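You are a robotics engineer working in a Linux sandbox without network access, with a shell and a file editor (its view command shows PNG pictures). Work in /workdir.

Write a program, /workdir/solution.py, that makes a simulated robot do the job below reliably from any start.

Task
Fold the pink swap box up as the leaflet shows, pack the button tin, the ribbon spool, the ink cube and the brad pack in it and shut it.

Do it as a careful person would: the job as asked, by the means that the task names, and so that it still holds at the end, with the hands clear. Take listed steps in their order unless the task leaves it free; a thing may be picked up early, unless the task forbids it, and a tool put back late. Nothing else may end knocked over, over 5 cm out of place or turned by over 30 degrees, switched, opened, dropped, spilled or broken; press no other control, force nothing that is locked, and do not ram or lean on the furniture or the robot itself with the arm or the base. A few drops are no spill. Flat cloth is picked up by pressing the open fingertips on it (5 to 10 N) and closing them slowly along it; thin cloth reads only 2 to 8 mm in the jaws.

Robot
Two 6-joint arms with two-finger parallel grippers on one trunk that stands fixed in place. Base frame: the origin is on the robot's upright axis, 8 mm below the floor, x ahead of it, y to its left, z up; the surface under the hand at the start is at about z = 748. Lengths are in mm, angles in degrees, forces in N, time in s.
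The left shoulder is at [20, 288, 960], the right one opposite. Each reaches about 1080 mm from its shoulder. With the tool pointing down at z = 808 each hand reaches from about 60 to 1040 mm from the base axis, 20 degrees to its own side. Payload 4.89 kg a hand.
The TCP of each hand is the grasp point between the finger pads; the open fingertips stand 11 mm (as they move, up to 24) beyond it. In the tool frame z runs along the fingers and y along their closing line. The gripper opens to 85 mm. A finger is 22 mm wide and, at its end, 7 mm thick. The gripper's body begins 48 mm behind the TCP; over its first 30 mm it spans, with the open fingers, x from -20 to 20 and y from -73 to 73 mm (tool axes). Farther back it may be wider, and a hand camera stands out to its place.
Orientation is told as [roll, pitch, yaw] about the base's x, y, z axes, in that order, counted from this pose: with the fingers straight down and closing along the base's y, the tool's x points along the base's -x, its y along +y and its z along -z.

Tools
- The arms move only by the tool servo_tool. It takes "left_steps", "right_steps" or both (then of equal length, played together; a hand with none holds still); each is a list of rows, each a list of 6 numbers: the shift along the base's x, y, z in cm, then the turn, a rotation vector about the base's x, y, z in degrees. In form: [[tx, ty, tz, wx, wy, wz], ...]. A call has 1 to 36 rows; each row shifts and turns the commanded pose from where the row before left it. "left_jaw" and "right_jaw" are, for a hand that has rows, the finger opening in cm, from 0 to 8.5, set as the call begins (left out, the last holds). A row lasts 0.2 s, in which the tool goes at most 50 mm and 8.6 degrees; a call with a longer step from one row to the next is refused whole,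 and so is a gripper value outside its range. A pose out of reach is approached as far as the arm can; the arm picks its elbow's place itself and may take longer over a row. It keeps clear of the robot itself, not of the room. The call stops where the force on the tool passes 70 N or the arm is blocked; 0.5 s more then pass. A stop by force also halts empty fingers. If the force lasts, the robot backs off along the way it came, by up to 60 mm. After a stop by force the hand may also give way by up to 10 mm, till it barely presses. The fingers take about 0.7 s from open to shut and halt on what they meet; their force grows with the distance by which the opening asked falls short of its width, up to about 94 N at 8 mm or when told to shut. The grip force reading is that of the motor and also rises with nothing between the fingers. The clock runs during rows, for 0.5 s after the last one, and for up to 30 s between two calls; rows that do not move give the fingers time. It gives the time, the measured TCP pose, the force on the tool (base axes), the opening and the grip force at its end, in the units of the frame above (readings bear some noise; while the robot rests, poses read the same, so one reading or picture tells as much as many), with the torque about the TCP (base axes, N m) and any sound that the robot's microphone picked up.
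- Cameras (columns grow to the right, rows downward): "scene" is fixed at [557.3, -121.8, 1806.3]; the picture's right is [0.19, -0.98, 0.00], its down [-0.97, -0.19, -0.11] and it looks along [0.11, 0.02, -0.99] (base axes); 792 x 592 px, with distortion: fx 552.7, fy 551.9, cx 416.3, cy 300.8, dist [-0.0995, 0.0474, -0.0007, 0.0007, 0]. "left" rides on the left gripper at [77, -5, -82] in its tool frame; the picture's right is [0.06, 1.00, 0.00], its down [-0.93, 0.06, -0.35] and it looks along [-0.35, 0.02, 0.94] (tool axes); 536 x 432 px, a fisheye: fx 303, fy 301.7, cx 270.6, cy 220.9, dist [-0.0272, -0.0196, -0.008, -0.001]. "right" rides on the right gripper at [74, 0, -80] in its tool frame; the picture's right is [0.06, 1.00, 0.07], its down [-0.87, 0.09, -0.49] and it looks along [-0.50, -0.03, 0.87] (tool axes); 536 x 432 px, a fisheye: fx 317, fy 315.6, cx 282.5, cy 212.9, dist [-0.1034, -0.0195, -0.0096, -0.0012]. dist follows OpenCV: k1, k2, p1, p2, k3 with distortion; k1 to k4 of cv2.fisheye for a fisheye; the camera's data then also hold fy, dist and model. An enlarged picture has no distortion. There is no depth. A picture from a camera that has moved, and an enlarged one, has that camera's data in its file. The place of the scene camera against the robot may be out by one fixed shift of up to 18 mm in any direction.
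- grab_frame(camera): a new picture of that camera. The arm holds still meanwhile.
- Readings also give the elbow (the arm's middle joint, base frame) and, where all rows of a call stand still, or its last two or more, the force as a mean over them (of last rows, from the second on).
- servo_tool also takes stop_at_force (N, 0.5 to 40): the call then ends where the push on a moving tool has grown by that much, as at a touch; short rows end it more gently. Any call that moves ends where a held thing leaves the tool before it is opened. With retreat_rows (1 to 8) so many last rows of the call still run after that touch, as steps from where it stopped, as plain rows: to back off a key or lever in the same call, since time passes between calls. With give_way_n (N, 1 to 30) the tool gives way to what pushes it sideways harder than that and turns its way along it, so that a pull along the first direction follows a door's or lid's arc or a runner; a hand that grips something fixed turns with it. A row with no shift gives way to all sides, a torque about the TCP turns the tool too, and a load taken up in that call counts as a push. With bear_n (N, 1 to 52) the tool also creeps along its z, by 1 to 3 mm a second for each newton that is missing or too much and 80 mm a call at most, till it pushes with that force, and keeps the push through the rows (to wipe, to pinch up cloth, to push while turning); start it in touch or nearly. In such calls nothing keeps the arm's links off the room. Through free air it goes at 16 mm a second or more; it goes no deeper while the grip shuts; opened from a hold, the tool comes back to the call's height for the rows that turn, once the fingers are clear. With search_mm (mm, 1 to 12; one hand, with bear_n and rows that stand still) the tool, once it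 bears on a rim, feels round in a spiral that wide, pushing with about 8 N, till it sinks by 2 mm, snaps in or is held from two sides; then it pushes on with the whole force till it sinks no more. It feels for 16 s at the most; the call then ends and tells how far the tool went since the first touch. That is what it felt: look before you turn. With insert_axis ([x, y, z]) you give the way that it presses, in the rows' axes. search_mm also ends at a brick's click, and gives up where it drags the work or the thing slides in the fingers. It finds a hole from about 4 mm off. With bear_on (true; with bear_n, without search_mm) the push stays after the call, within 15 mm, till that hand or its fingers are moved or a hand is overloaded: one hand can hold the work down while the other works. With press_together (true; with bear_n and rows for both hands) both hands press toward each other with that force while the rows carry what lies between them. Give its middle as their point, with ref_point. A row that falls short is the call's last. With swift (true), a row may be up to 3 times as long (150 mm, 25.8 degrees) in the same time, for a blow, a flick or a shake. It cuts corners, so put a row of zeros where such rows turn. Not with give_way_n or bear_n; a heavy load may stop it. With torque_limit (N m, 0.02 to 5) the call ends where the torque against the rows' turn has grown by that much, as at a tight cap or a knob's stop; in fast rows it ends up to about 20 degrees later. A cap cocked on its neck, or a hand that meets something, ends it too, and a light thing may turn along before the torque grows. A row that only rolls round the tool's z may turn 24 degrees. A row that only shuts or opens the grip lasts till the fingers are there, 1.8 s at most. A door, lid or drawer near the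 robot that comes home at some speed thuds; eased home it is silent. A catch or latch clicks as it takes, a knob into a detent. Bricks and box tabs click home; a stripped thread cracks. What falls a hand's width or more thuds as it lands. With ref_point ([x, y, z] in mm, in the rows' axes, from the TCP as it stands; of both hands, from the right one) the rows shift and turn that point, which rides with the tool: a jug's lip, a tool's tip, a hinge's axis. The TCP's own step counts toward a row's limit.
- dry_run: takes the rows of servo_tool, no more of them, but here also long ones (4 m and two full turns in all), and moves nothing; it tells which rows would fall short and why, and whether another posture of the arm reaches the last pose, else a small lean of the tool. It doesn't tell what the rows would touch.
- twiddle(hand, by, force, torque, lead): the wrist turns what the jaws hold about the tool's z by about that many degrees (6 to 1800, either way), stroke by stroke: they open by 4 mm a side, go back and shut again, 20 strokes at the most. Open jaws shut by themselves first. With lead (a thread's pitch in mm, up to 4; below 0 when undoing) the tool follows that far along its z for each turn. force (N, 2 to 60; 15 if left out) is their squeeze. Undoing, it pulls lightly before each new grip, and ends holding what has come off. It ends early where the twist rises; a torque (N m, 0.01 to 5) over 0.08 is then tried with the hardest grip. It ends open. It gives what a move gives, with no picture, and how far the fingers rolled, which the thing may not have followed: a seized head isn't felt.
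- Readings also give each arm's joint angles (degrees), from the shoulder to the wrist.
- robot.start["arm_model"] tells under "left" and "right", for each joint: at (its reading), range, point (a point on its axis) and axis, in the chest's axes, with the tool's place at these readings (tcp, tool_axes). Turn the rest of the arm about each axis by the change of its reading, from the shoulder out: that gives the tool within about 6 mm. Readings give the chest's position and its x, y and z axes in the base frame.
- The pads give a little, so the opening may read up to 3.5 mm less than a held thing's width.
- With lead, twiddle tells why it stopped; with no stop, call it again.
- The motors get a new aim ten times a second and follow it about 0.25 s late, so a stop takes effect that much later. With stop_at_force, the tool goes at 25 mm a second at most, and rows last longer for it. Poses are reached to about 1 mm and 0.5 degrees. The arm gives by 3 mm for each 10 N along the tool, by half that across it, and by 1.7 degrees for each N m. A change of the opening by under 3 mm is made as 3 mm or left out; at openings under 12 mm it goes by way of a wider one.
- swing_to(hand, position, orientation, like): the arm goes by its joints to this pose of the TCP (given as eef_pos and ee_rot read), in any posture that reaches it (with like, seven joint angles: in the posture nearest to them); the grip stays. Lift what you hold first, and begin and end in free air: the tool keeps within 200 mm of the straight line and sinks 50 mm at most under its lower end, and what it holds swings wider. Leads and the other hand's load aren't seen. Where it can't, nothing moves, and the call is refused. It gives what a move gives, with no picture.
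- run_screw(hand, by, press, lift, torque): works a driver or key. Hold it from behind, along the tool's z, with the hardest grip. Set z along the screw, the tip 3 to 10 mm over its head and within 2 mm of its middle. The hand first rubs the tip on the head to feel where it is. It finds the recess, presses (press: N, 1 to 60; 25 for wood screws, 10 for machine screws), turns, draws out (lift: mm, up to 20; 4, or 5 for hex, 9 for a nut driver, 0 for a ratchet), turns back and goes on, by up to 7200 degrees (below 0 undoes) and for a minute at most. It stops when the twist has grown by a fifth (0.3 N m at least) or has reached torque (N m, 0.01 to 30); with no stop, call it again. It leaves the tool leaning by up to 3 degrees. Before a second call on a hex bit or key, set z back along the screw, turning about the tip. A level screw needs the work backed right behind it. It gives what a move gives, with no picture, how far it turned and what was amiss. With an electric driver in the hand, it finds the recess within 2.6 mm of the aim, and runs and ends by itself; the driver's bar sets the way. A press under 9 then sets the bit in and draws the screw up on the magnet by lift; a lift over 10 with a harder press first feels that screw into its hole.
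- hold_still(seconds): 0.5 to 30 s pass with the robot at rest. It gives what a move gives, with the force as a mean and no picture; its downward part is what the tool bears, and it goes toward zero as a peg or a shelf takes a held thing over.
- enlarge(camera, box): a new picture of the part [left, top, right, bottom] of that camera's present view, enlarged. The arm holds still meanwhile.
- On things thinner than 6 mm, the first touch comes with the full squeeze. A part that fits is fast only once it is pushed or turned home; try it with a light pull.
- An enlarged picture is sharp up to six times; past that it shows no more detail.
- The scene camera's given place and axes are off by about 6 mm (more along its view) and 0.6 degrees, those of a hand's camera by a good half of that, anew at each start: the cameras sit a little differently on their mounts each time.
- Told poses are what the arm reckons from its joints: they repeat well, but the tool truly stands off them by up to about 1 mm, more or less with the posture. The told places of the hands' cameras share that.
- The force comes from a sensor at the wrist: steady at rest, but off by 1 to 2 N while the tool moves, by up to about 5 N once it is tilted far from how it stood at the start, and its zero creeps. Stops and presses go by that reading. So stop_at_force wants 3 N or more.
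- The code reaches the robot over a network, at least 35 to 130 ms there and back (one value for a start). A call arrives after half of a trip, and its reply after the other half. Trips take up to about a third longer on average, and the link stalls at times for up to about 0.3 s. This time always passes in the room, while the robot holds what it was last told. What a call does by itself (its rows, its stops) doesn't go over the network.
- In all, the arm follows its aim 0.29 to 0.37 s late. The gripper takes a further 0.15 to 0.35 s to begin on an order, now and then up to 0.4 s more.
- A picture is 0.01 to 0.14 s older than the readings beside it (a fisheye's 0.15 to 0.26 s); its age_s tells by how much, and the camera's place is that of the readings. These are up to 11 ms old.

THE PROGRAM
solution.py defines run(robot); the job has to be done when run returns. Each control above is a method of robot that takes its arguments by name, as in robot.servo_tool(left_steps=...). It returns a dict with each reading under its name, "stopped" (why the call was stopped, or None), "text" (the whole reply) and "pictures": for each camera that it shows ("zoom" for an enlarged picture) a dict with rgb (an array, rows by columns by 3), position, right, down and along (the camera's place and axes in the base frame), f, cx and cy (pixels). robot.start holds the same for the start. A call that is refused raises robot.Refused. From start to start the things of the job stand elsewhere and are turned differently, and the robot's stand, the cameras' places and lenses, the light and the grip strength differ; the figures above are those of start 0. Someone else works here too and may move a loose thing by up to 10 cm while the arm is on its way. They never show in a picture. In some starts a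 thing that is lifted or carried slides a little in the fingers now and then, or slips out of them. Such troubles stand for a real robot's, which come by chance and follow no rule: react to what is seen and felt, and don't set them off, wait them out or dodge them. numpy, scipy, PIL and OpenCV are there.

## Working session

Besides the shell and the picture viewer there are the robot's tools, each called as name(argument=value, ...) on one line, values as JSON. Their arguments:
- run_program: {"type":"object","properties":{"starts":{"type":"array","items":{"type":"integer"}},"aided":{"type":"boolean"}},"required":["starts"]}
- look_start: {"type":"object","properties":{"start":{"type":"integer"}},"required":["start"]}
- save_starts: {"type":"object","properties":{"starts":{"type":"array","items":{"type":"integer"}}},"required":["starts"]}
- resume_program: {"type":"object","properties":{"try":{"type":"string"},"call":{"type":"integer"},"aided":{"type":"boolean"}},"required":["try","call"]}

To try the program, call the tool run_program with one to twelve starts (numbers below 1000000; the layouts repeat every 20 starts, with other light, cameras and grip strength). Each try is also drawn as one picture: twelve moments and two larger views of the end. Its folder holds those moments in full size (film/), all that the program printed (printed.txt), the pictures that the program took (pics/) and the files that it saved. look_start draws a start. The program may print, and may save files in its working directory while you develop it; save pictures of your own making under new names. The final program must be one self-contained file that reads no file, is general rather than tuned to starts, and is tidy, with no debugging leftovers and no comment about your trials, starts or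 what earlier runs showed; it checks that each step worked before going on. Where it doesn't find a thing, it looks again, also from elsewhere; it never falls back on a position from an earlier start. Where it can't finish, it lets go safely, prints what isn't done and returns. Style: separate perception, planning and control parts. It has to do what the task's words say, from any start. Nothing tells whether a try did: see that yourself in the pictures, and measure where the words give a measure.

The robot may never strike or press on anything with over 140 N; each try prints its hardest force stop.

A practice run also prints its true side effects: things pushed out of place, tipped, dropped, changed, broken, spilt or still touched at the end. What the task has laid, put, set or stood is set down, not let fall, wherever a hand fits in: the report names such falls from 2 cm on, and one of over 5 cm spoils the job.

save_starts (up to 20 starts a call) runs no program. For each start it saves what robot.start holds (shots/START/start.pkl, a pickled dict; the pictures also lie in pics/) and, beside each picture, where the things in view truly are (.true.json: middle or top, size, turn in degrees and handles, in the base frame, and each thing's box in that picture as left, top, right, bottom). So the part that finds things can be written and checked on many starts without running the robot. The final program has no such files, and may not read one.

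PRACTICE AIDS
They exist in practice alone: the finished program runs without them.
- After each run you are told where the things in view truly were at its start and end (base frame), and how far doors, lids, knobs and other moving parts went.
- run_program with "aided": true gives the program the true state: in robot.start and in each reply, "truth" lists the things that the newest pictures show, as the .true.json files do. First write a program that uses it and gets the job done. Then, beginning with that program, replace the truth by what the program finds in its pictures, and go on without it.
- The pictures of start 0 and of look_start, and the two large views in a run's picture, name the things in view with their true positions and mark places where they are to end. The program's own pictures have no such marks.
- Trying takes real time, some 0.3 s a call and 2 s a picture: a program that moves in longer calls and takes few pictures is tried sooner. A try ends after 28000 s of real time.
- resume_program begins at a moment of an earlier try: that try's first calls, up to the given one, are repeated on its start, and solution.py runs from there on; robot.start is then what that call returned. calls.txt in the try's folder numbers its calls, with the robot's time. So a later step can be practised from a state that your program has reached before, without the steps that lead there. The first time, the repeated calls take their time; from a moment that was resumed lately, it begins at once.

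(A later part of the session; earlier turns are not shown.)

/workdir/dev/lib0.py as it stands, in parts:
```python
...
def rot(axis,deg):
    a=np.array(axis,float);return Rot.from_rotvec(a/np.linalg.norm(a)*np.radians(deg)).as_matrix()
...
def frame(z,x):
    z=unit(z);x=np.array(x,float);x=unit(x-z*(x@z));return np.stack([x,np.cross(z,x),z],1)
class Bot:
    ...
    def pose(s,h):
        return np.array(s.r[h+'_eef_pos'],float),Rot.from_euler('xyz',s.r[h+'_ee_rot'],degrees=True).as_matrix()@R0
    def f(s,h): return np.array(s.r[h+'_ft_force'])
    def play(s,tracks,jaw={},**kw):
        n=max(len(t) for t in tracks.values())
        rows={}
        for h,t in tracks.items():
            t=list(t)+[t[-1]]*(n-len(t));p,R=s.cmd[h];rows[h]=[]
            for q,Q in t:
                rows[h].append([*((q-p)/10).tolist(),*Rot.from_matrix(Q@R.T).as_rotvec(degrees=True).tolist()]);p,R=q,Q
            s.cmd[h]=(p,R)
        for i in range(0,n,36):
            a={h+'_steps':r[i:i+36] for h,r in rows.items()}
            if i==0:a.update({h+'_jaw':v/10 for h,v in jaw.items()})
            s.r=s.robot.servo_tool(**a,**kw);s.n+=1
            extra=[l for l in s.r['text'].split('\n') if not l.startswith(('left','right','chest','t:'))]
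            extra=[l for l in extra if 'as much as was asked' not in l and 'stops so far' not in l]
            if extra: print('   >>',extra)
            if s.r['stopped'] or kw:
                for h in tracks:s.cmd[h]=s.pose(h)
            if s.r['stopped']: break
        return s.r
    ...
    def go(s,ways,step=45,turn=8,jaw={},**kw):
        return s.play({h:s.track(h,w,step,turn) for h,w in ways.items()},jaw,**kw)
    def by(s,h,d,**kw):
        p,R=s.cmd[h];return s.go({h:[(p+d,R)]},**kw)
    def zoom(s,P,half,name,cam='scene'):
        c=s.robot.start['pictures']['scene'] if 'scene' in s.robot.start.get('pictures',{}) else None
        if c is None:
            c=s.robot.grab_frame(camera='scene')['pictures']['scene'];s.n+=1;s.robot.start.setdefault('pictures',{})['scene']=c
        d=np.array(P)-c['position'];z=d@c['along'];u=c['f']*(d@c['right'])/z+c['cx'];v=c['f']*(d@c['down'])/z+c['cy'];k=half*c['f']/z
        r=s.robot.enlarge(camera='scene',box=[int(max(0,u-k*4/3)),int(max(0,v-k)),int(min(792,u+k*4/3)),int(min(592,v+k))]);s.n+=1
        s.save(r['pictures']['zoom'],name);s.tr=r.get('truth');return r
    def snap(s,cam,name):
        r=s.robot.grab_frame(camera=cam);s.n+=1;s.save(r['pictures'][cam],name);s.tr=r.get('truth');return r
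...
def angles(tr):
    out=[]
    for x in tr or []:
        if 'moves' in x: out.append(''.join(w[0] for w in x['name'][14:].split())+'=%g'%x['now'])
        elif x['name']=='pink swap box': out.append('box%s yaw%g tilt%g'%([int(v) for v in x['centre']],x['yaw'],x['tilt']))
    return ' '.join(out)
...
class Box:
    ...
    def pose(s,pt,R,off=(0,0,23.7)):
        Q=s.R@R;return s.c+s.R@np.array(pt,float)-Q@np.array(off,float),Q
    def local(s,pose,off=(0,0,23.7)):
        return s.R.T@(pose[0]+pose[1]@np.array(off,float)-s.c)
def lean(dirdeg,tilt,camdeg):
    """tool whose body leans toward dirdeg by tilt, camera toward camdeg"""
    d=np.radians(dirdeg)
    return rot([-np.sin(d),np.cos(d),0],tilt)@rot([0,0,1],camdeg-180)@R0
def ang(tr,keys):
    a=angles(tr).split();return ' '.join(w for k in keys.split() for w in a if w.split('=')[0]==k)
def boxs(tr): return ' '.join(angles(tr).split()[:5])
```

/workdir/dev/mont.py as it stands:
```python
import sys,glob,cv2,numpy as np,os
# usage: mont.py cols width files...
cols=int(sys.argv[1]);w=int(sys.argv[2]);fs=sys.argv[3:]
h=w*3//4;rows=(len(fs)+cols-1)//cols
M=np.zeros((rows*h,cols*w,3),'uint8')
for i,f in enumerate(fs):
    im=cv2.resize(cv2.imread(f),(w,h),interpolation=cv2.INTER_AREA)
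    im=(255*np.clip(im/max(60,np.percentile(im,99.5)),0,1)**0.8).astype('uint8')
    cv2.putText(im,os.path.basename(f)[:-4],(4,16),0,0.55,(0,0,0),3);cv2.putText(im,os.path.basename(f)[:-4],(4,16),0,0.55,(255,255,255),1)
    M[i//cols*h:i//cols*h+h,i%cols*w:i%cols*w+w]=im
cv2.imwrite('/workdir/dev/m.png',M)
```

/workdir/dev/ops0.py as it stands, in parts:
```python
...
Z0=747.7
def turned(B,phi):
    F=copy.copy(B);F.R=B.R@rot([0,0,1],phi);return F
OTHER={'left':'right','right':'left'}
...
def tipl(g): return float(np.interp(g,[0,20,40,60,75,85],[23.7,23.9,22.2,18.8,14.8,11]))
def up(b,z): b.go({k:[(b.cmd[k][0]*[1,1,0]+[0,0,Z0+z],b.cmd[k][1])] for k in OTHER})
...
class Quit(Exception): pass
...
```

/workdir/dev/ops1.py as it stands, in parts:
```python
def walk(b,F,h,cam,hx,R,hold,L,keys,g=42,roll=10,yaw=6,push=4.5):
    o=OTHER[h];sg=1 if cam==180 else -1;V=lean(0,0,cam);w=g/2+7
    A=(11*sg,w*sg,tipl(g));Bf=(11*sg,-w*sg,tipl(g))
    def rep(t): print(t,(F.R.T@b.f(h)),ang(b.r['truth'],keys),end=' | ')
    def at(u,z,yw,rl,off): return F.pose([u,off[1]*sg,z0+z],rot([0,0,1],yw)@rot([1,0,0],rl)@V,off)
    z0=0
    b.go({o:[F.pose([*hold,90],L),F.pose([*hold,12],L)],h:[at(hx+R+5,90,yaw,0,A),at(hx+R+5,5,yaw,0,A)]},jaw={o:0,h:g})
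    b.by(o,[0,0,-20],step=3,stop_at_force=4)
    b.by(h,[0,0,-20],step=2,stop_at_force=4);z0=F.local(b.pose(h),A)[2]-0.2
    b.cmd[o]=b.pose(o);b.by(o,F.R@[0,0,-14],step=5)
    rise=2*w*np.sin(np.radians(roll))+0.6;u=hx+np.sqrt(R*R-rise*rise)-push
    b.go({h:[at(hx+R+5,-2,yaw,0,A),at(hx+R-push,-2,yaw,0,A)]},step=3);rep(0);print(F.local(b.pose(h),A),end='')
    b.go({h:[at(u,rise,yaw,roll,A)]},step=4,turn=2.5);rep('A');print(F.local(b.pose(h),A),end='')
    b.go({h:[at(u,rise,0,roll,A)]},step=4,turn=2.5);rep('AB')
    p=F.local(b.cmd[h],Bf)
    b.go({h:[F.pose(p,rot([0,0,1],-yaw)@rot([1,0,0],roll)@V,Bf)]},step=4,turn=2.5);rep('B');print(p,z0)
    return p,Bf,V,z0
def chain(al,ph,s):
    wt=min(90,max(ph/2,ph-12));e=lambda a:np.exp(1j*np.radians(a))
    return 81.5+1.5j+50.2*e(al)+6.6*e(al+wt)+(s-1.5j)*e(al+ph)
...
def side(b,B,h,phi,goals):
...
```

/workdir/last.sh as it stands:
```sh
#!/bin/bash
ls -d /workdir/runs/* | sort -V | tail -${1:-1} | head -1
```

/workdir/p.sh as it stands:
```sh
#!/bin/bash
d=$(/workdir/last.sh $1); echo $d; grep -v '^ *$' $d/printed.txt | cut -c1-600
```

run_program(starts=[0], aided=true)

```text
start 0: the program ran to its end; ended at 63 s after 23 calls; force stops 0; side effects: swap is still touched; picture: runs/021_start0/film.png
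truly, at the start (base frame, mm): pink swap box middle [647.0, 40.0, 749.0], turned -36.0 degrees; button tin middle [781.0, -318.0, 763.0], turned -160.0 degrees; pink swap box inside top [648.0, 41.0, 751.0], turned -36.0 degrees; ribbon spool middle [644.0, -390.0, 763.0], turned 150.0 degrees; ink cube middle [686.0, -268.0, 763.0], turned -159.0 degrees; brad pack middle [728.0, -400.0, 762.0], turned 73.0 degrees; pink swap box left side middle [553.0, 108.0, 749.0], turned to 0.0 degrees (shut 90.0, open 0.0); pink swap box left back ear middle [615.0, 194.0, 749.0], turned to 0.0 degrees (shut 90.0, open 0.0); pink swap box left front ear middle [490.0, 21.0, 749.0], turned to -0.0 degrees (shut 90.0, open 0.0); pink swap box back wall middle [710.0, 126.0, 749.0], turned to -0.0 degrees (shut 90.0, open 0.0); pink swap box front wall middle [585.0, -47.0, 749.0], turned to -0.0 degrees (shut 90.0, open 0.0); pink swap box left lid wing middle [685.0, 274.0, 749.0], turned to 0.0 degrees (shut 90.0, open 0.0); supplies board middle [711.0, -353.0, 750.0], turned 154.0 degrees; pink swap box wall top middle [568.0, -70.0, 749.0], turned to -0.0 degrees (shut 90.0, open 0.0); pink swap box inner wall middle [552.0, -92.0, 749.0], turned to -0.0 degrees (shut 90.0, open 0.0); pink swap box lid middle [770.0, 209.0, 749.0], turned to 0.0 degrees (shut 90.0, open 0.0)
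truly, at the end (base frame, mm): pink swap box middle [648.0, 40.0, 749.0], turned -36.0 degrees; button tin middle [781.0, -318.0, 763.0], turned -160.0 degrees; pink swap box inside top [649.0, 42.0, 751.0], turned -36.0 degrees; ribbon spool middle [644.0, -390.0, 763.0], turned 150.0 degrees; ink cube middle [686.0, -268.0, 763.0], turned -159.0 degrees; brad pack middle [728.0, -400.0, 762.0], turned 73.0 degrees; pink swap box right side middle [720.0, -11.0, 774.0], turned to 95.5 degrees (shut 90.0, open 0.0); pink swap box left side middle [553.0, 108.0, 749.0], turned to 0.0 degrees (shut 90.0, open 0.0); pink swap box front wall middle [586.0, -46.0, 749.0], turned to 0.0 degrees (shut 90.0, open 0.0); pink swap box right front ear middle [679.0, -104.0, 776.0], turned to -42.4 degrees (shut 90.0, open 0.0); pink swap box right back ear middle [793.0, 58.0, 776.0], turned to -42.4 degrees (shut 90.0, open 0.0); pink swap box left front ear middle [491.0, 21.0, 749.0], turned to 0.0 degrees (shut 90.0, open 0.0); pink swap box wall top middle [569.0, -70.0, 749.0], turned to -0.0 degrees (shut 90.0, open 0.0); pink swap box back wall middle [710.0, 127.0, 749.0], turned to 0.0 degrees (shut 90.0, open 0.0); pink swap box left back ear middle [615.0, 195.0, 749.0], turned to 0.0 degrees (shut 90.0, open 0.0); pink swap box inner wall middle [553.0, -92.0, 749.0], turned to -0.0 degrees (shut 90.0, open 0.0)
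truly, parts that move: pink swap box left side turns from 90 (shut) to 0 (open) degrees: 0 at the start, 0 to 0 on the way, 0 at the end; pink swap box left back ear turns from 90 (shut) to 0 (open) degrees: 0 at the start, 0 to 0 on the way, 0 at the end; pink swap box left front ear turns from 90 (shut) to 0 (open) degrees: -0 at the start, -0 to -0 on the way, 0 at the end; pink swap box back wall turns from 90 (shut) to 0 (open) degrees: -0 at the start, -0 to -0 on the way, 0 at the end; pink swap box front wall turns from 90 (shut) to 0 (open) degrees: -0 at the start, -0 to -0 on the way, 0 at the end; pink swap box left lid wing turns from 90 (shut) to 0 (open) degrees: 0 at the start, 0 to 0 on the way, 0 at the end; pink swap box wall top turns from 90 (shut) to 0 (open) degrees: -0 at the start, -0 to -0 on the way, -0 at the end; pink swap box inner wall turns from 90 (shut) to 0 (open) degrees: -0 at the start, -0 to -0 on the way, -0 at the end
```

```bash
cd /workdir && ./p.sh
```

```text
/workdir/runs/021_start0
[647.3  40.  747.7] -35.83093629082409
0 [ 9.2 -0.6  2.6] rs=-0 | [141.4  36.8  -0.2]A [ 9.5  1.2 -0.9] rs=6.9 | [140.7  36.6   6.2]AB [11.4  2.1 -0.6] rs=7.8 | B [ 9.6  2.5 -0.8] rs=7.6 | [136.9 -36.8   0.2] -0.4191699779947385
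60 [ 6.6 -0.6  4.2] rs=60.7 | in155 [ 7.5 -2.9 11.1] rs=142.7 | [60.1 -1.1 26.7] 143.32873199370445
6s [ 6.3 -2.9  7.8] rs=145.9 | rel [-0.3  0.2  0.2] rs=85.3 | box[648, 40, 749] yaw-36 tilt0 14
in160 [ 8.6 -4.1 12.9] rs=146.7 | [58.4 -1.  24.5] 147.33408891486263
6s [ 5.9 -2.8  7. ] rs=152.6 | rel [ 0.2 -0.1  0. ] rs=90.3 | box[648, 40, 749] yaw-36 tilt0 17
in165 [ 6.7 -4.4 13.7] rs=151.7 | [56.2 -1.3 21.6] 152.36892008112142
6s [ 4.5 -2.7  7.7] rs=158 | rel [-0.  -0.1  0.2] rs=94.1 | box[648, 40, 749] yaw-36 tilt0 20
in170 [ 6.1 -4.1 11.7] rs=159.3 | [54.1 -0.9 16.7] 159.90672896634638
6s [ 5.9 -3.2 11.4] rs=159.8 | rel [-0.3 -0.5 -0.2] rs=95.5 | box[648, 40, 749] yaw-36 tilt0 23
box[648, 40, 749] yaw-36 tilt0 rs=95.5 ls=0 fw=0 rfe=-42.4 rbe=-42.4 lfe=0 wt=-0 bw=0 lbe=0 iw=-0 23 101.47048807144165
```

```bash
cd /workdir && cat >> dev/ops1.py <<'EOF'
def ears(b,F,Rr,h,keys,top=148):
  hx=91.5
  def rep(t): print(t,(F.R.T@b.f(h)),ang(b.r['truth'],keys),end=' | ')
  for s in (1,-1):
    def ear(a,r=40,z=15,gap=0):
        a=np.radians(a);d=np.array([-np.sin(a),np.cos(a)]);n=np.array([np.cos(a),np.sin(a)])
        return F.pose([*(np.array([hx,78.3])+r*d+n*(1.5+gap+max(abs(n[0])*11+abs(n[1])*6,abs(n[0])*7+abs(n[1])*12)))*[1,s],z],Rr)
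    b.by(h,[0,0,55],jaw={h:0})
    b.go({h:[ear(-65,z=70),ear(-65)]+[ear(x) for x in range(-45,1,15)]});rep(0)
    b.go({h:[ear(x) for x in range(15,46,15)]});rep(45)
    b.go({h:[ear(x) for x in [*range(60,136,15),top]]});rep('in')
    b.r=b.robot.hold_still(seconds=5);b.n+=1;rep(5)
    b.go({h:[ear(x) for x in range(135,59,-15)]});rep('rel');print()
def front(b,B,h):
    F=turned(B,-90);keys='fw wt iw rs ls rfe lfe';o=OTHER[h];g=42
    def rep(t):
        print(t,(F.R.T@b.f(h)),ang(b.r['truth'],keys),b.r[h+'_opening'],b.r[h+'_grasp_force'],b.n)
        if np.linalg.norm(b.f(h))>25: b.snap(o,'f8');b.snap(h,'f9');raise Quit()
    p,Bf,V,z0=walk(b,F,h,0,81.5,104,(-50,-25),lean(180,25,300),'fw wt iw',push=4.5,roll=8)
    K=rot([0,0,1],-6)@rot([1,0,0],8)@V
    for a in [(175,14),(168,28),(158,48),(135,74),(112,86),(84,90),(60,84),(46,70),(41,56)]:
        b.go({h:[F.pose([a[0],p[1],a[1]],K if a[0]>140 else V,Bf)]},step=12,turn=4);rep(a)
    b.r=b.robot.hold_still(seconds=3);b.n+=1;rep(3)
    b.go({h:[F.pose([a[0],p[1],a[1]],V,Bf) for a in [(46,70),(60,84),(84,90),(112,86),(150,75)]]},step=20);rep('rel');print(boxs(b.r['truth']))
def front2(b,B,h):
    F=turned(B,-90);keys='fw wt iw rs ls rfe lfe';o=OTHER[h]
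    def rep(t):
        print(t,(F.R.T@b.f(h)),ang(b.r['truth'],keys),b.r[h+'_opening'],b.r[h+'_grasp_force'],b.n)
        if np.linalg.norm(b.f(h))>25: b.snap(o,'f8');b.snap(h,'f9');raise Quit()
    def two(x,z,g,t): return F.pose([x,0,z],lean(0,t,270),(0,g/2*np.sign(-(lean(0,0,270)@[0,1,0])[0]),tipl(g)))
    g=55
    b.go({h:[two(150,75,g,20)]},jaw={h:g})
    for a in [(45,42),(60,55),(75,70),(87,85),(88,100)]:
        c=chain(*a,38);b.go({h:[two(c.real+3,c.imag,g,20)]},step=10);rep(a)
    b.snap(h,'f1')
    for g,z,t in ((46,42,20),(44,34,15),(43,26,10),(35,21,5),(27,17,0),(19,14,0),(12,14,0),(8,14,0)):
        b.go({h:[two(83.5-g,z,g,t)]*2},jaw={h:g},step=8);rep((g,z))
    b.snap(o,'f3')
    b.go({h:[two(83.5-g,z,g,0)]*2},jaw={h:25});rep('open')
    b.by(h,[0,0,70]);rep('clear');b.snap(o,'f4');b.snap(h,'f5')
EOF
cat dev/lib0.py dev/ops0.py dev/ops1.py - > solution.py <<'EOF'
def main(b,robot):
    B=Box(b.r['truth'],Z0);print(B.c,B.yaw)
    b.cmd['left']=(b.cmd['left'][0]-[0,0,13],b.cmd['left'][1])
    ears(b,B,lean(0,0,180),'right','rs rbe rfe')
    F,V=side(b,Box(b.r['truth'],Z0),'left',180,(167,))
    ears(b,F,V,'left','ls lbe lfe');up(b,110);print('FRONT',b.n)
    front(b,Box(b.r['truth'],Z0),'right')
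    front2(b,Box(b.r['truth'],Z0),'right')
EOF
```

```text
(no output)
```

resume_program(try="021_start0", call=23, aided=true)

```text
start 0: the program ran to its end; ended at 208 s after 78 calls; force stops 0; side effects: swap is still touched; picture: runs/022_start0/film.png
truly, at the start (base frame, mm): pink swap box middle [647.0, 40.0, 749.0], turned -36.0 degrees; button tin middle [781.0, -318.0, 763.0], turned -160.0 degrees; pink swap box inside top [648.0, 41.0, 751.0], turned -36.0 degrees; ribbon spool middle [644.0, -390.0, 763.0], turned 150.0 degrees; ink cube middle [686.0, -268.0, 763.0], turned -159.0 degrees; brad pack middle [728.0, -400.0, 762.0], turned 73.0 degrees; pink swap box left side middle [553.0, 108.0, 749.0], turned to 0.0 degrees (shut 90.0, open 0.0); pink swap box left back ear middle [615.0, 194.0, 749.0], turned to 0.0 degrees (shut 90.0, open 0.0); pink swap box left front ear middle [490.0, 21.0, 749.0], turned to -0.0 degrees (shut 90.0, open 0.0); pink swap box back wall middle [710.0, 126.0, 749.0], turned to -0.0 degrees (shut 90.0, open 0.0); pink swap box front wall middle [585.0, -47.0, 749.0], turned to -0.0 degrees (shut 90.0, open 0.0); pink swap box left lid wing middle [685.0, 274.0, 749.0], turned to 0.0 degrees (shut 90.0, open 0.0); supplies board middle [711.0, -353.0, 750.0], turned 154.0 degrees; pink swap box wall top middle [568.0, -70.0, 749.0], turned to -0.0 degrees (shut 90.0, open 0.0); pink swap box inner wall middle [552.0, -92.0, 749.0], turned to -0.0 degrees (shut 90.0, open 0.0); pink swap box lid middle [770.0, 209.0, 749.0], turned to 0.0 degrees (shut 90.0, open 0.0)
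truly, at the end (base frame, mm): pink swap box middle [647.0, 42.0, 749.0], turned -35.0 degrees; button tin middle [781.0, -318.0, 763.0], turned -160.0 degrees; pink swap box inside top [648.0, 44.0, 751.0], turned -35.0 degrees; ribbon spool middle [644.0, -390.0, 763.0], turned 150.0 degrees; ink cube middle [686.0, -268.0, 763.0], turned -159.0 degrees; brad pack middle [728.0, -400.0, 762.0], turned 73.0 degrees; pink swap box left back ear middle [641.0, 144.0, 773.0], turned to 87.3 degrees (shut 90.0, open 0.0); pink swap box back wall middle [708.0, 130.0, 749.0], turned to -0.0 degrees (shut 90.0, open 0.0); pink swap box wall top middle [602.0, -22.0, 800.0], turned to 81.0 degrees (shut 90.0, open 0.0); pink swap box inner wall middle [604.0, -19.0, 776.0], turned to 98.1 degrees (shut 90.0, open 0.0); pink swap box front wall middle [600.0, -25.0, 774.0], turned to 89.5 degrees (shut 90.0, open 0.0); pink swap box right back ear middle [745.0, 72.0, 774.0], turned to 86.0 degrees (shut 90.0, open 0.0); pink swap box left side middle [573.0, 94.0, 774.0], turned to 91.5 degrees (shut 90.0, open 0.0); pink swap box left front ear middle [552.0, 13.0, 773.0], turned to 89.6 degrees (shut 90.0, open 0.0); pink swap box right side middle [722.0, -10.0, 774.0], turned to 90.1 degrees (shut 90.0, open 0.0); pink swap box lid middle [766.0, 213.0, 749.0], turned to 0.0 degrees (shut 90.0, open 0.0)
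truly, parts that move: pink swap box left side turns from 90 (shut) to 0 (open) degrees: 0 at the start, 0 to 158.2 on the way, 91.5 at the end; pink swap box left back ear turns from 90 (shut) to 0 (open) degrees: 0 at the start, -69.8 to 149.8 on the way, 87.3 at the end; pink swap box left front ear turns from 90 (shut) to 0 (open) degrees: -0 at the start, -69.8 to 148.6 on the way, 89.6 at the end; pink swap box back wall turns from 90 (shut) to 0 (open) degrees: -0 at the start, -0 to 0.5 on the way, -0 at the end; pink swap box front wall turns from 90 (shut) to 0 (open) degrees: -0 at the start, -0 to 90.2 on the way, 89.5 at the end; pink swap box left lid wing turns from 90 (shut) to 0 (open) degrees: 0 at the start, 0 to 0 on the way, 0 at the end; pink swap box wall top turns from 90 (shut) to 0 (open) degrees: -0 at the start, -0 to 97.2 on the way, 81 at the end; pink swap box inner wall turns from 90 (shut) to 0 (open) degrees: -0 at the start, -0 to 101.9 on the way, 98.1 at the end
```

```bash
cd /workdir && ./p.sh; python3 dev/mont.py 2 536 $(./last.sh)/f?.jpg
```

```text
/workdir/runs/022_start0
[647.8  40.4 747.7] -35.542581422452706
0 [ 0.3 -0.8 -0.1] rs=95.5 rbe=-2.4 | 45 [2.9 0.1 0.8] rs=92.9 rbe=41.9 | in [-0.7  0.5 -0.4] rs=89.4 rbe=148.3 rfe=-42.3 | 5 [-0.6  0.3 -0.3] rs=88.7 rbe=148 rfe=-42.3 | rel [ 0.2 -0.2  0.4] rs=88.3 rbe=86.3 | 
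0 [ 0.8 -0.3 -0.1] rs=90.2 rbe=86.3 rfe=-1 | 45 [ 1.5 -0.7 -0.4] rs=92 rbe=86.3 rfe=42.9 | in [-0.5 -0.8 -0.1] rs=89 rbe=86.3 rfe=148.2 | 5 [-0.2 -0.9 -0.5] rs=88.9 rbe=86.3 rfe=148.1 | rel [ 0.3 -0.   0.3] rs=88.2 rbe=86.3 rfe=86.4 | 
0 [8.8 0.7 6.5] ls=-0 | [140.9  38.1  -0.3]A [ 4.8  1.5 -0.7] ls=5.8 | [139.4  38.1   4.8]AB [6.4 2.  0.6] ls=5.8 | B [ 4.1  1.3 -0.8] ls=5.8 | [136.9 -36.8   0.2] -0.447070232327701
60 [7.6 0.1 4.1] ls=57.3 | in167 [14.8 -0.  24.3] ls=148.4 | [55.8  0.2 22.8] 151.26138315382863
6s [ 1.9 -0.1  9.2] ls=158.2 | rel [-0.6  0.4  0.4] ls=92.2 | box[651, 40, 749] yaw-35 tilt0 26
0 [0.3 0.5 0.6] ls=92.2 lbe=-37.9 lfe=-2.8 | 45 [3.  0.9 1.2] ls=93 lbe=-37.9 lfe=39.3 | in [-0.6  1.3  0. ] ls=88.1 lbe=-37.9 lfe=148.6 | 5 [-0.7  0.8  0.4] ls=87.7 lbe=-37.9 lfe=148 | rel [-0.2  0.2 -0.1] ls=86.5 lbe=-37.9 lfe=86.2 | 
0 [0.4 0.4 0.3] ls=89 lbe=-2 lfe=86.2 | 45 [ 0.9 -0.1 -0.1] ls=91.9 lbe=43.5 lfe=86.2 | in [-1.  -0.3  0.1] ls=88.6 lbe=149.8 lfe=86.2 | 5 [-1.   0.   0.1] ls=87.7 lbe=149.7 lfe=86.2 | rel [-0.5  0.7  0.1] ls=86.7 lbe=87.4 lfe=86.2 | 
FRONT 39
0 [14.2  0.2  7.3] fw=-0 wt=0 iw=-0 | [185.6  28.2   0.1]A [ 8.4  1.4 -0.3] fw=1.8 wt=2.5 iw=2.2 | [184.4  28.9   8.2]AB [10.3  3.1  0.5] fw=1.5 wt=2.7 iw=2.3 | B [10.1  0.8  0.5] fw=1.5 wt=2.7 iw=2.3 | [180.7 -27.5   0.7] 0.12743253515809555
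(175, 14) [14.5  0.3  2.4] fw=1.6 wt=10.6 iw=10.4 rs=88.2 ls=92 rfe=86.3 lfe=86.2 42.5 0.0 48
(168, 28) [ 9.9 -0.5  3.1] fw=0.8 wt=25.7 iw=15.4 rs=88.2 ls=92 rfe=86.3 lfe=86.2 42.5 0.1 49
(158, 48) [ 3.9 -0.1  0.8] fw=11.4 wt=31.4 iw=15.4 rs=88.2 ls=91.8 rfe=86.3 lfe=86.6 42.5 0.0 50
(135, 74) [ 2.7 -0.5  0. ] fw=29.2 wt=36.4 iw=13.4 rs=88.2 ls=92 rfe=86.3 lfe=88 42.5 0.3 51
(112, 86) [ 2.6 -0.6  0.7] fw=46.9 wt=34.6 iw=12 rs=88.2 ls=92 rfe=86.3 lfe=88.4 42.5 0.5 52
(84, 90) [2.3 0.3 2. ] fw=65.7 wt=34.8 iw=11.8 rs=88.2 ls=92 rfe=87.4 lfe=88.9 42.5 0.2 53
(60, 84) [1.9 0.6 3.5] fw=81.7 wt=36.9 iw=12.3 rs=88.2 ls=92 rfe=88.9 lfe=89.2 42.5 0.6 54
(46, 70) [ 2.8 -0.6  3.8] fw=90 wt=48.9 iw=13.7 rs=88.2 ls=92 rfe=89.6 lfe=89.6 42.5 0.4 55
(41, 56) [ 1.7 -0.9  4.4] fw=90 wt=70.6 iw=13.9 rs=88.4 ls=92 rfe=89.6 lfe=89.6 42.5 0.6 56
3 [1.9 0.5 3.8] fw=89.9 wt=71.3 iw=13.9 rs=88.4 ls=92 rfe=89.6 lfe=89.6 42.5 0.6 57
rel [0.1 0.6 0. ] fw=49.6 wt=38.5 iw=3.5 rs=88.4 ls=92 rfe=86.4 lfe=89.6 42.5 0.1 58
box[648, 44, 749] yaw-35 tilt0
(45, 42) [0.4 0.  0.6] fw=49.6 wt=38.5 iw=3.5 rs=88.4 ls=92 rfe=86.4 lfe=89.6 55.7 0.1 60
(60, 55) [1.  0.7 1.1] fw=66.8 wt=40.9 iw=3.5 rs=88.4 ls=92 rfe=87.6 lfe=89.6 55.7 0.1 61
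(75, 70) [1.1 0.9 1.6] fw=82.3 wt=52.3 iw=5.7 rs=88.4 ls=92 rfe=89 lfe=89.6 55.7 0.1 62
(87, 85) [1.6 0.3 2.9] fw=90.1 wt=68.9 iw=10.3 rs=88.4 ls=92 rfe=89.7 lfe=89.6 55.7 0.0 63
(88, 100) [1.7 0.5 6.2] fw=89.8 wt=73 iw=24.5 rs=88.5 ls=92 rfe=89.6 lfe=89.6 55.7 1.4 64
(46, 42) [10.   0.2 10.7] fw=89.7 wt=73.5 iw=33 rs=88.5 ls=91.9 rfe=89.6 lfe=89.6 47.3 6.0 66
   >> ['stopped in row 2 (right hand): the held thing left the tool; the commanded pose is now the measured one']
(44, 34) [1.  0.8 2.3] fw=89.2 wt=77.9 iw=40.8 rs=88.6 ls=91.5 rfe=89.6 lfe=89.6 43.9 1.8 67
(43, 26) [-0.5  1.   2.8] fw=90.2 wt=86.7 iw=39.9 rs=89.1 ls=91.5 rfe=90.3 lfe=89.7 43.7 1.1 68
(35, 21) [ 0.1 -0.1  3.5] fw=88.2 wt=96.8 iw=41.9 rs=90 ls=91.5 rfe=89.5 lfe=89.6 35.3 1.6 69
(27, 17) [1.8 1.3 1. ] fw=89.2 wt=97.2 iw=56.8 rs=90.1 ls=91.5 rfe=89.6 lfe=89.6 25.7 3.4 70
   >> ['stopped in row 2 (right hand): the held thing left the tool; the commanded pose is now the measured one']
(19, 14) [ 1.3 -0.6  0.5] fw=88.8 wt=91.3 iw=70.2 rs=90.1 ls=91.5 rfe=89.5 lfe=89.6 21.1 18.7 71
(12, 14) [ 0.1  0.3 -0.5] fw=89.6 wt=77.1 iw=101.9 rs=90.1 ls=91.5 rfe=89.6 lfe=89.6 12.0 0.1 72
   >> ['heard: click, click']
(8, 14) [ 0.3 -0.   0.1] fw=89.6 wt=80.9 iw=99.5 rs=90.1 ls=91.5 rfe=89.6 lfe=89.6 9.6 12.1 73
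open [-0.1  0.4  0.3] fw=89.5 wt=81 iw=98.1 rs=90.1 ls=91.5 rfe=89.6 lfe=89.6 24.7 0.0 75
clear [0.2 0.3 0.3] fw=89.5 wt=81 iw=98.1 rs=90.1 ls=91.5 rfe=89.6 lfe=89.6 24.7 0.8 76
box[647, 42, 749] yaw-35 tilt0 lbe=87.3 bw=-0 wt=81 iw=98.1 fw=89.5 rbe=86 ls=91.5 rfe=89.6 lfe=89.6 rs=90.1 78 270.1514265537262
```

View /workdir/dev/m.png

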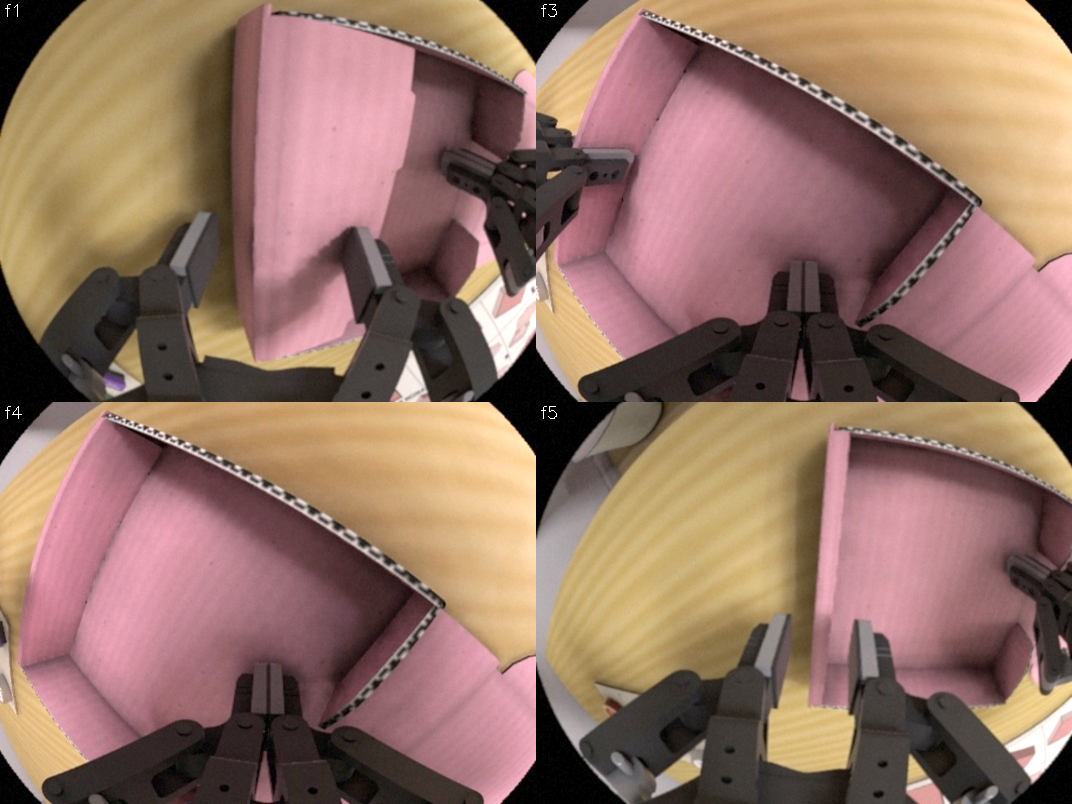

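```bash
cd /workdir && cat >> dev/ops1.py <<'EOF'
def shifted(F,d):
    G=copy.copy(F);G.c=F.c+F.R@np.array([*d,0.]);return G
def back(b,B,h):
    F=turned(B,90);keys='bw l lf rbe lbe';o=OTHER[h]
    def rep(t): print(t,(F.R.T@b.f(h)),ang(b.r['truth'],keys),b.n)
    up(b,110)
    p,Bf,V,z0=walk(b,F,h,0,81.5,245.5,(0,-25),lean(180,25,180),'bw l lf',push=4.5,roll=8)
    K=rot([0,0,1],-6)@rot([1,0,0],8)@V
    for a in (6,12,20,30,45,60,75,85,93):
        b.go({h:[F.pose([81.5+241*np.cos(np.radians(a)),p[1],241*np.sin(np.radians(a))-8-a/8],K if a<35 else V,Bf)]},step=20,turn=4);rep(a)
    b.go({h:[F.pose([81.5+241*np.cos(np.radians(a)),p[1],241*np.sin(np.radians(a))-8-a/8],V,Bf) for a in (75,60,45,35)]+[F.pose([310,0,130],V,Bf),F.pose([310,0,230],V,Bf)]});rep('rel')
def flapfold(b,F,h,cam,hx,R,hold,L,key,gl,g=46):
    o=OTHER[h];sg=1 if cam==180 else -1
    def rep(t): print(t,(F.R.T@b.f(h)),ang(b.r['truth'],key),end=' | ')
    p,Bf,V,z0=walk(b,F,h,cam,hx,R,hold,L,key,push=4.5,roll=5,g=g,yaw=6)
    K=rot([0,0,1],-6)@rot([1,0,0],5)@V
    b.go({h:[F.pose([hx+(R-4.5)*np.cos(np.radians(a)),p[1],(R-4.5)*np.sin(np.radians(a))-5],K,Bf) for a in (20,30,45,60)]},step=8);rep(60)
    off=(11*sg,0,23.7)
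    def ar(a,r=R-9): return F.pose([hx+r*np.cos(np.radians(a))+1.5*np.sin(np.radians(a)),0,1.5+r*np.sin(np.radians(a))-1.5*np.cos(np.radians(a))],V,off)
    b.go({h:[F.pose([hx+R,0,6],V,off)]*2},jaw={h:0})
    b.go({h:[ar(x) for x in (30,45,60,75,90,105,120,135,150,gl)]},step=15);rep('in%d'%gl)
    b.r=b.robot.hold_still(seconds=6);b.n+=1;rep('6s')
    b.go({h:[ar(x) for x in (150,135,120,105,90,70)]},step=20);rep('rel');print(boxs(b.r['truth']),b.n)
    b.by(h,[0,0,200])
def laydown(b,B,h,x,L):
    b.go({h:[B.pose([x,100,200],L)]+[B.pose([x,81.5+140*np.cos(np.radians(a)),4+140*np.sin(np.radians(a))],L) for a in (60,45,30,15,4)]},jaw={h:0},step=30)
    print('down',b.f(h),angles(b.r['truth']))
EOF
sed -i 's/b.go({o:\[F.pose(\[\*hold,90\],L),F.pose(\[\*hold,12\],L)\],h:\[at(hx+R+5,90/b.go({o:[F.pose([*hold,90],L)]*(F.local(b.cmd[o])[2]>40 or b.cmd[o][0][2]>Z0+70).item()+[F.pose([*hold,12],L)],h:[at(hx+R+5,90/' dev/ops1.py
cat dev/lib0.py dev/ops0.py dev/ops1.py - > solution.py <<'EOF'
def main(b,robot):
    B=Box(b.r['truth'],Z0);print(B.c,B.yaw)
    b.cmd['left']=(b.cmd['left'][0]-[0,0,13],b.cmd['left'][1])
    V=b.cmd['right'][1]
    b.go({'right':[(B.c+B.R@[0,-78,95],V),(B.c+B.R@[0,-78,53+23.7-5],V)]},jaw={'right':0},step=8);print('press',b.f('right'),ang(b.r['truth'],'wt iw'))
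    b.by('right',[0,0,50]);print(ang(b.r['truth'],'wt iw'))
    back(b,B,'left');B=Box(b.r['truth'],Z0)
    b.go({'right':[B.pose([0,0,120],lean(0,0,0)),B.pose([200,150,200],lean(0,0,0))]})
    print('WINGS',b.n)
    laydown(b,B,'left',-40,lean(180,25,180));B=Box(b.r['truth'],Z0)
    flapfold(b,shifted(B,(0,222)),'right',0,87,42.5,(-40,0),lean(180,25,180),'rlw',162)
    b.snap('right','f1');b.zoom(B.c+B.R@[0,120,0],220,'f2')
EOF
```

```text
(no output)
```

resume_program(try="022_start0", call=99, aided=true)

```text
start 0: the program ran to its end; ended at 285 s after 41 calls; force stops 0; side effects: swap lid is still touched; picture: runs/023_start0/film.png
truly, at the start (base frame, mm): pink swap box middle [647.0, 40.0, 749.0], turned -36.0 degrees; button tin middle [781.0, -318.0, 763.0], turned -160.0 degrees; pink swap box inside top [648.0, 41.0, 751.0], turned -36.0 degrees; ribbon spool middle [644.0, -390.0, 763.0], turned 150.0 degrees; ink cube middle [686.0, -268.0, 763.0], turned -159.0 degrees; brad pack middle [728.0, -400.0, 762.0], turned 73.0 degrees; pink swap box left side middle [553.0, 108.0, 749.0], turned to 0.0 degrees (shut 90.0, open 0.0); pink swap box left back ear middle [615.0, 194.0, 749.0], turned to 0.0 degrees (shut 90.0, open 0.0); pink swap box left front ear middle [490.0, 21.0, 749.0], turned to -0.0 degrees (shut 90.0, open 0.0); pink swap box back wall middle [710.0, 126.0, 749.0], turned to -0.0 degrees (shut 90.0, open 0.0); pink swap box front wall middle [585.0, -47.0, 749.0], turned to -0.0 degrees (shut 90.0, open 0.0); pink swap box left lid wing middle [685.0, 274.0, 749.0], turned to 0.0 degrees (shut 90.0, open 0.0); supplies board middle [711.0, -353.0, 750.0], turned 154.0 degrees; pink swap box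 wall top middle [568.0, -70.0, 749.0], turned to -0.0 degrees (shut 90.0, open 0.0); pink swap box inner wall middle [552.0, -92.0, 749.0], turned to -0.0 degrees (shut 90.0, open 0.0); pink swap box lid middle [770.0, 209.0, 749.0], turned to 0.0 degrees (shut 90.0, open 0.0)
truly, at the end (base frame, mm): pink swap box middle [636.0, 48.0, 766.0], turned -38.0 degrees; button tin middle [781.0, -318.0, 763.0], turned -160.0 degrees; pink swap box inside top [637.0, 50.0, 767.0], turned -38.0 degrees; ribbon spool middle [644.0, -390.0, 763.0], turned 150.0 degrees; ink cube middle [686.0, -268.0, 763.0], turned -159.0 degrees; brad pack middle [728.0, -400.0, 762.0], turned 73.0 degrees; pink swap box lid middle [763.0, 212.0, 749.0], turned to 9.1 degrees (shut 90.0, open 0.0); pink swap box left lid wing middle [681.0, 280.0, 749.0], turned to 0.2 degrees (shut 90.0, open 0.0); pink swap box lid flap middle [823.0, 289.0, 749.0], turned to 1.1 degrees (shut 90.0, open 0.0); pink swap box back wall middle [701.0, 132.0, 753.0], turned to -3.2 degrees (shut 90.0, open 0.0); pink swap box left back ear middle [637.0, 151.0, 781.0], turned to 87.0 degrees (shut 90.0, open 0.0); pink swap box right lid wing middle [849.0, 149.0, 749.0], turned to 0.0 degrees (shut 90.0, open 0.0); pink swap box right back ear middle [736.0, 75.0, 781.0], turned to 86.0 degrees (shut 90.0, open 0.0); pink swap box right side middle [709.0, -5.0, 791.0], turned to 91.5 degrees (shut 90.0, open 0.0); pink swap box left side middle [566.0, 106.0, 791.0], turned to 91.5 degrees (shut 90.0, open 0.0); pink swap box wall top middle [591.0, -9.0, 824.0], turned to 82.1 degrees (shut 90.0, open 0.0)
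truly, parts that move: pink swap box left side turns from 90 (shut) to 0 (open) degrees: 0 at the start, 0 to 158.2 on the way, 91.5 at the end; pink swap box left back ear turns from 90 (shut) to 0 (open) degrees: 0 at the start, -69.8 to 149.8 on the way, 87 at the end; pink swap box left front ear turns from 90 (shut) to 0 (open) degrees: -0 at the start, -69.8 to 148.6 on the way, 89.6 at the end; pink swap box back wall turns from 90 (shut) to 0 (open) degrees: -0 at the start, -3.2 to 14.6 on the way, -3.2 at the end; pink swap box front wall turns from 90 (shut) to 0 (open) degrees: -0 at the start, -0 to 90.2 on the way, 89.5 at the end; pink swap box left lid wing turns from 90 (shut) to 0 (open) degrees: 0 at the start, 0 to 0.2 on the way, 0.2 at the end; pink swap box wall top turns from 90 (shut) to 0 (open) degrees: -0 at the start, -0 to 97.2 on the way, 82.1 at the end; pink swap box inner wall turns from 90 (shut) to 0 (open) degrees: -0 at the start, -0 to 101.9 on the way, 97 at the end
```

```bash
cd /workdir && ./p.sh; python3 dev/mont.py 2 536 $(./last.sh)/f?.jpg
```

```text
/workdir/runs/023_start0
[647.   42.2 747.7] -35.01572027237839
press [-1.3 -0.5 13.2] wt=82 iw=97.1
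wt=82.1 iw=97
0 [ 8.2 -1.4  2. ] bw=0 lf=-0 | [326.2  29.3  -0.4]A [ 9.4 -0.4  0.1] bw=0.5 lf=0 | [325.6  29.8   8.6]AB [11.5 -1.2  0.2] bw=0.6 lf=0 | B [ 9.3 -1.2  0.3] bw=0.7 lf=0 | [322.4 -27.5   0.3] -0.31109751107937883
6 [ 9.4 -1.1  0.6] bw=2.1 lf=0 rbe=86 12
12 [ 7.7 -0.1  1. ] bw=4.5 lf=0.4 rbe=86 13
20 [7.9 0.5 2.2] bw=7.1 lf=3.1 rbe=86 14
30 [4.4 0.4 1.6] bw=7.5 lf=3.6 rbe=86 15
45 [ 0.4  0.1 -0.2] bw=12.9 lf=3.5 rbe=86 16
60 [ 0.5 -0.4  0. ] bw=14.6 lf=3.5 rbe=86 17
75 [-0.4 -0.4 -0.2] bw=0 rbe=86 lbe=87.3 18
85 [-0.3 -0.1  0.3] bw=0 rbe=86 lbe=87.3 19
93 [-0.5 -0.2  0.4] bw=0 rbe=86 lbe=87.3 20
rel [-0.6  0.1 -0.2] bw=0 rbe=86 lbe=87.3 21
WINGS 22
down [-0.8 -0.8  0.4] box[648, 43, 758] yaw-35 tilt3 l=9.7 llw=0 lf=1.1 bw=-2.3 lbe=87.3 rlw=0 rbe=86 rs=90.1 ls=91.5 rfe=89.6
0 [ 0.4 -0.4 -0.2] rlw=0 | [107.5 -64.6 129.5]A [ 0.6 -0.4  0.2] rlw=0 | [106.9 -64.1 137.1]AB [ 1.1 -0.3  0.4] rlw=0 | B [ 0.6 -0.7  0.1] rlw=0 | [124.6 -29.8 129.9] 129.3118040039206
60 [ 0.4 -0.1  0.1] rlw=0 | in162 [ 0.8 -0.1  0.3] rlw=0 | 6s [ 0.6 -0.   0.5] rlw=0 | rel [-0.2 -0.3 -0.5] rlw=0 | box[636, 48, 766] yaw-38 tilt6 37
box[636, 48, 766] yaw-38 tilt6 l=9.1 llw=0.2 lf=1.1 bw=-3.2 lbe=87 rlw=0 rbe=86 rs=91.5 ls=91.5 wt=82.1 41 131.95091223716736
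```

View /workdir/runs/023_start0/film.png

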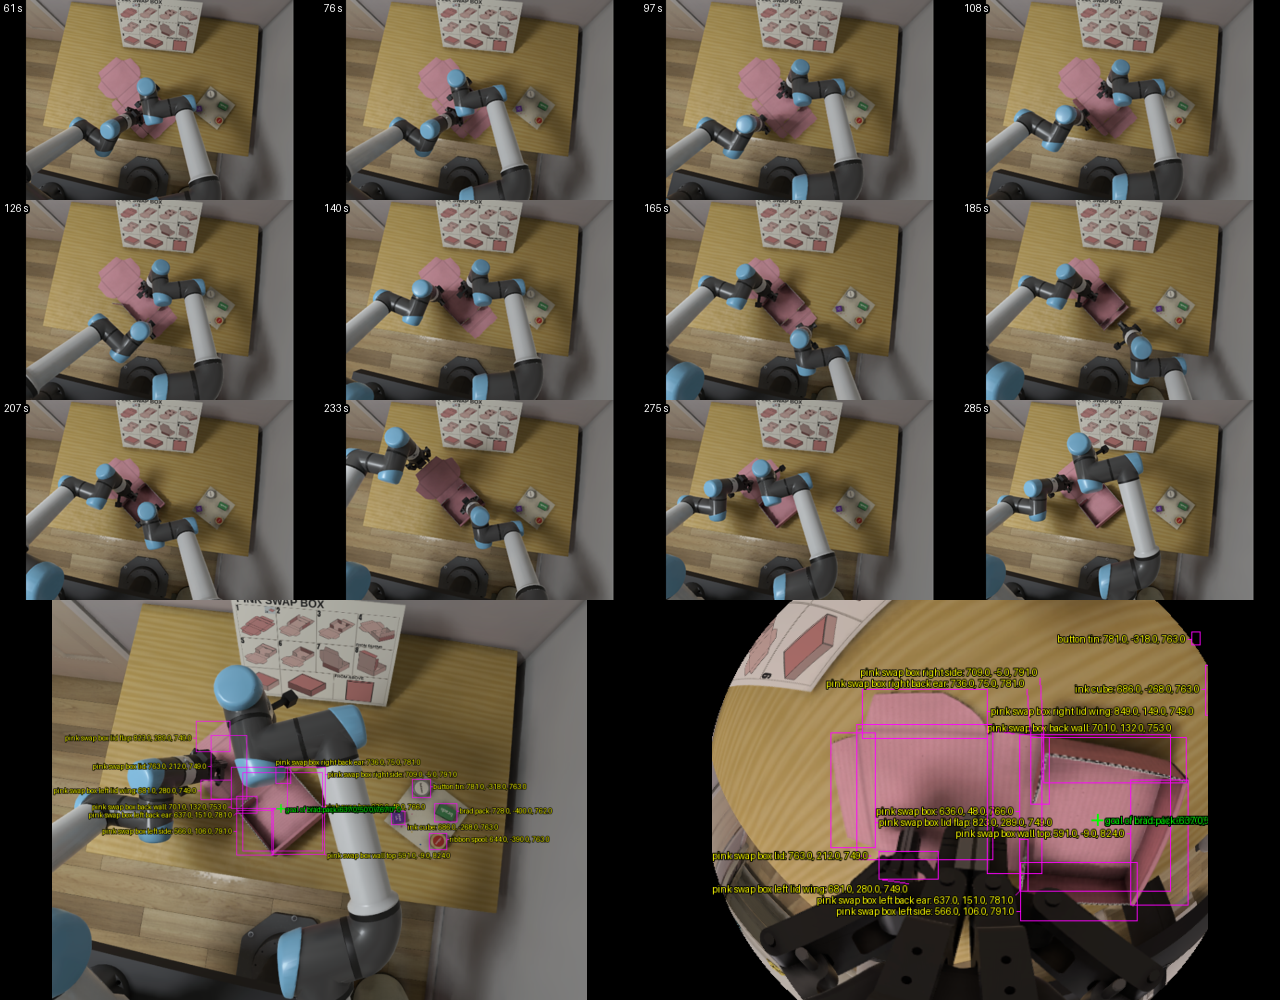

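```bash
cd /workdir && python3 - <<'EOF'
s=open('/workdir/dev/lib0.py').read()
s=s.replace("if not l.startswith(('left','right','chest','t:'))]","if not l.startswith(('left_','right_','chest','t:'))]")
open('/workdir/dev/lib0.py','w').write(s)
EOF
cat >> dev/ops1.py <<'EOF'
def back(b,B,h):
    F=turned(B,90);keys='bw l lf rbe lbe';o=OTHER[h]
    def rep(t): print(t,(F.R.T@b.f(h)),ang(b.r['truth'],keys),b.r[h+'_opening'],b.n)
    up(b,110)
    p,Bf,V,z0=walk(b,F,h,0,81.5,245.5,(0,-25),lean(180,25,180),'bw l lf',push=4,roll=12,g=60,yaw=5)
    K=rot([0,0,1],-5)@rot([1,0,0],12)
    for a,r,t in ((8,242,0),(15,243.5,5),(25,244.5,10),(35,245,20),(50,243,20),(65,238,20),(80,232,15),(92,230,10)):
        b.go({h:[F.pose([81.5+r*np.cos(np.radians(a)),p[1],r*np.sin(np.radians(a))],K@lean(0,t,0),np.array(Bf)-[0,0,14])]},step=20,turn=4);rep(a)
    b.go({h:[F.pose([81.5+230*np.cos(np.radians(a)),p[1],230*np.sin(np.radians(a))],K@lean(0,15,0),np.array(Bf)-[0,0,14]) for a in (75,60,45,35)]+[F.pose([320,0,130],V,Bf),F.pose([320,0,230],V,Bf)]});rep('rel')
    return F
def pinchlid(b,B,h,cam):
    F=turned(B,90);keys='bw l lf rbe lbe';V=lean(0,0,cam)
    def rep(t): print(t,(F.R.T@b.f(h)),ang(b.r['truth'],keys),b.r[h+'_opening'],b.n)
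    def at(a,dz,g=85): return F.pose([81.5+245*np.cos(np.radians(a))-g/2+1.5,0,245*np.sin(np.radians(a))-dz],V,(0,0,tipl(g)))
    b.go({h:[at(30,-100),at(30,5)]},jaw={h:85});rep('down')
    for a in (45,60,75,90): b.go({h:[at(a,25)]},step=25);rep(a)
    b.go({h:[at(85,25,40)]*3},jaw={h:40});rep(40)
    b.go({h:[at(88,25,15),at(88,60,15)]},jaw={h:15},step=12);rep(15)
    b.go({h:[at(89.5,62,3)]*4},jaw={h:0});rep(0)
def spin(b,B,h,yaw):
    p,R=b.cmd[h];d=yaw-B.yaw;n=int(abs(d)/6)+1
    b.go({h:[(B.c+rot([0,0,1],d*k/n)@(p-B.c),rot([0,0,1],d*k/n)@R) for k in range(1,n+1)]})
    B.yaw=yaw;B.R=rot([0,0,1],yaw);print('spin',b.f(h),angles(b.r['truth']),b.r[h+'_joint angles'],b.n)
def wing(b,B,h,s):
    key='rlw' if s>0 else 'llw'
    def rep(t): print(t,(B.R.T@b.f(h)),ang(b.r['truth'],key+' l lf bw'),end=' | ')
    R=frame([-s*np.sin(np.radians(55)),0,-np.cos(np.radians(55))],[0,-1,0])
    def at(a,r=34,out=0):
        a=np.radians(a);n=np.array([np.sin(a),np.cos(a)]);d=np.array([np.cos(a),-np.sin(a)])
        q=np.array([87,81.5])+r*d+1.5*n+[3.5+out,11*np.clip(3*n[1],-1,1)]
        return B.pose([s*q[0],q[1],130+out*.7],R)
    b.go({h:[at(-20,out=90),at(-20)]},jaw={h:0});rep('at');print(B.local(b.pose(h)),b.r[h+'_joint angles'])
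    for a in (30,60,90,120,150,165):
        b.go({h:[at(a-15),at(a)]},step=12);rep(a)
    b.r=b.robot.hold_still(seconds=5);b.n+=1;rep('5s');b.zoom(B.c+[0,0,150],200,'f%d'%(2+s))
    b.go({h:[at(a) for a in (150,130,110,90,70)]+[at(70,out=120)]},step=25);rep('rel');print(b.n)
EOF
cat dev/lib0.py dev/ops0.py dev/ops1.py - > solution.py <<'EOF'
def main(b,robot):
    B=Box(b.r['truth'],Z0);print(B.c,B.yaw)
    b.cmd['left']=(b.cmd['left'][0]-[0,0,13],b.cmd['left'][1])
    back(b,B,'left');B=Box(b.r['truth'],Z0)
    pinchlid(b,B,'left',-90)
    b.by('right',[0,0,130]);b.go({'right':[(B.c+[-50,-330,260],lean(0,0,180))]})
    spin(b,B,'left',-85);wing(b,B,'right',1)
    spin(b,B,'left',50);wing(b,B,'right',-1)
    spin(b,B,'left',0)
EOF
```

```text
(no output)
```

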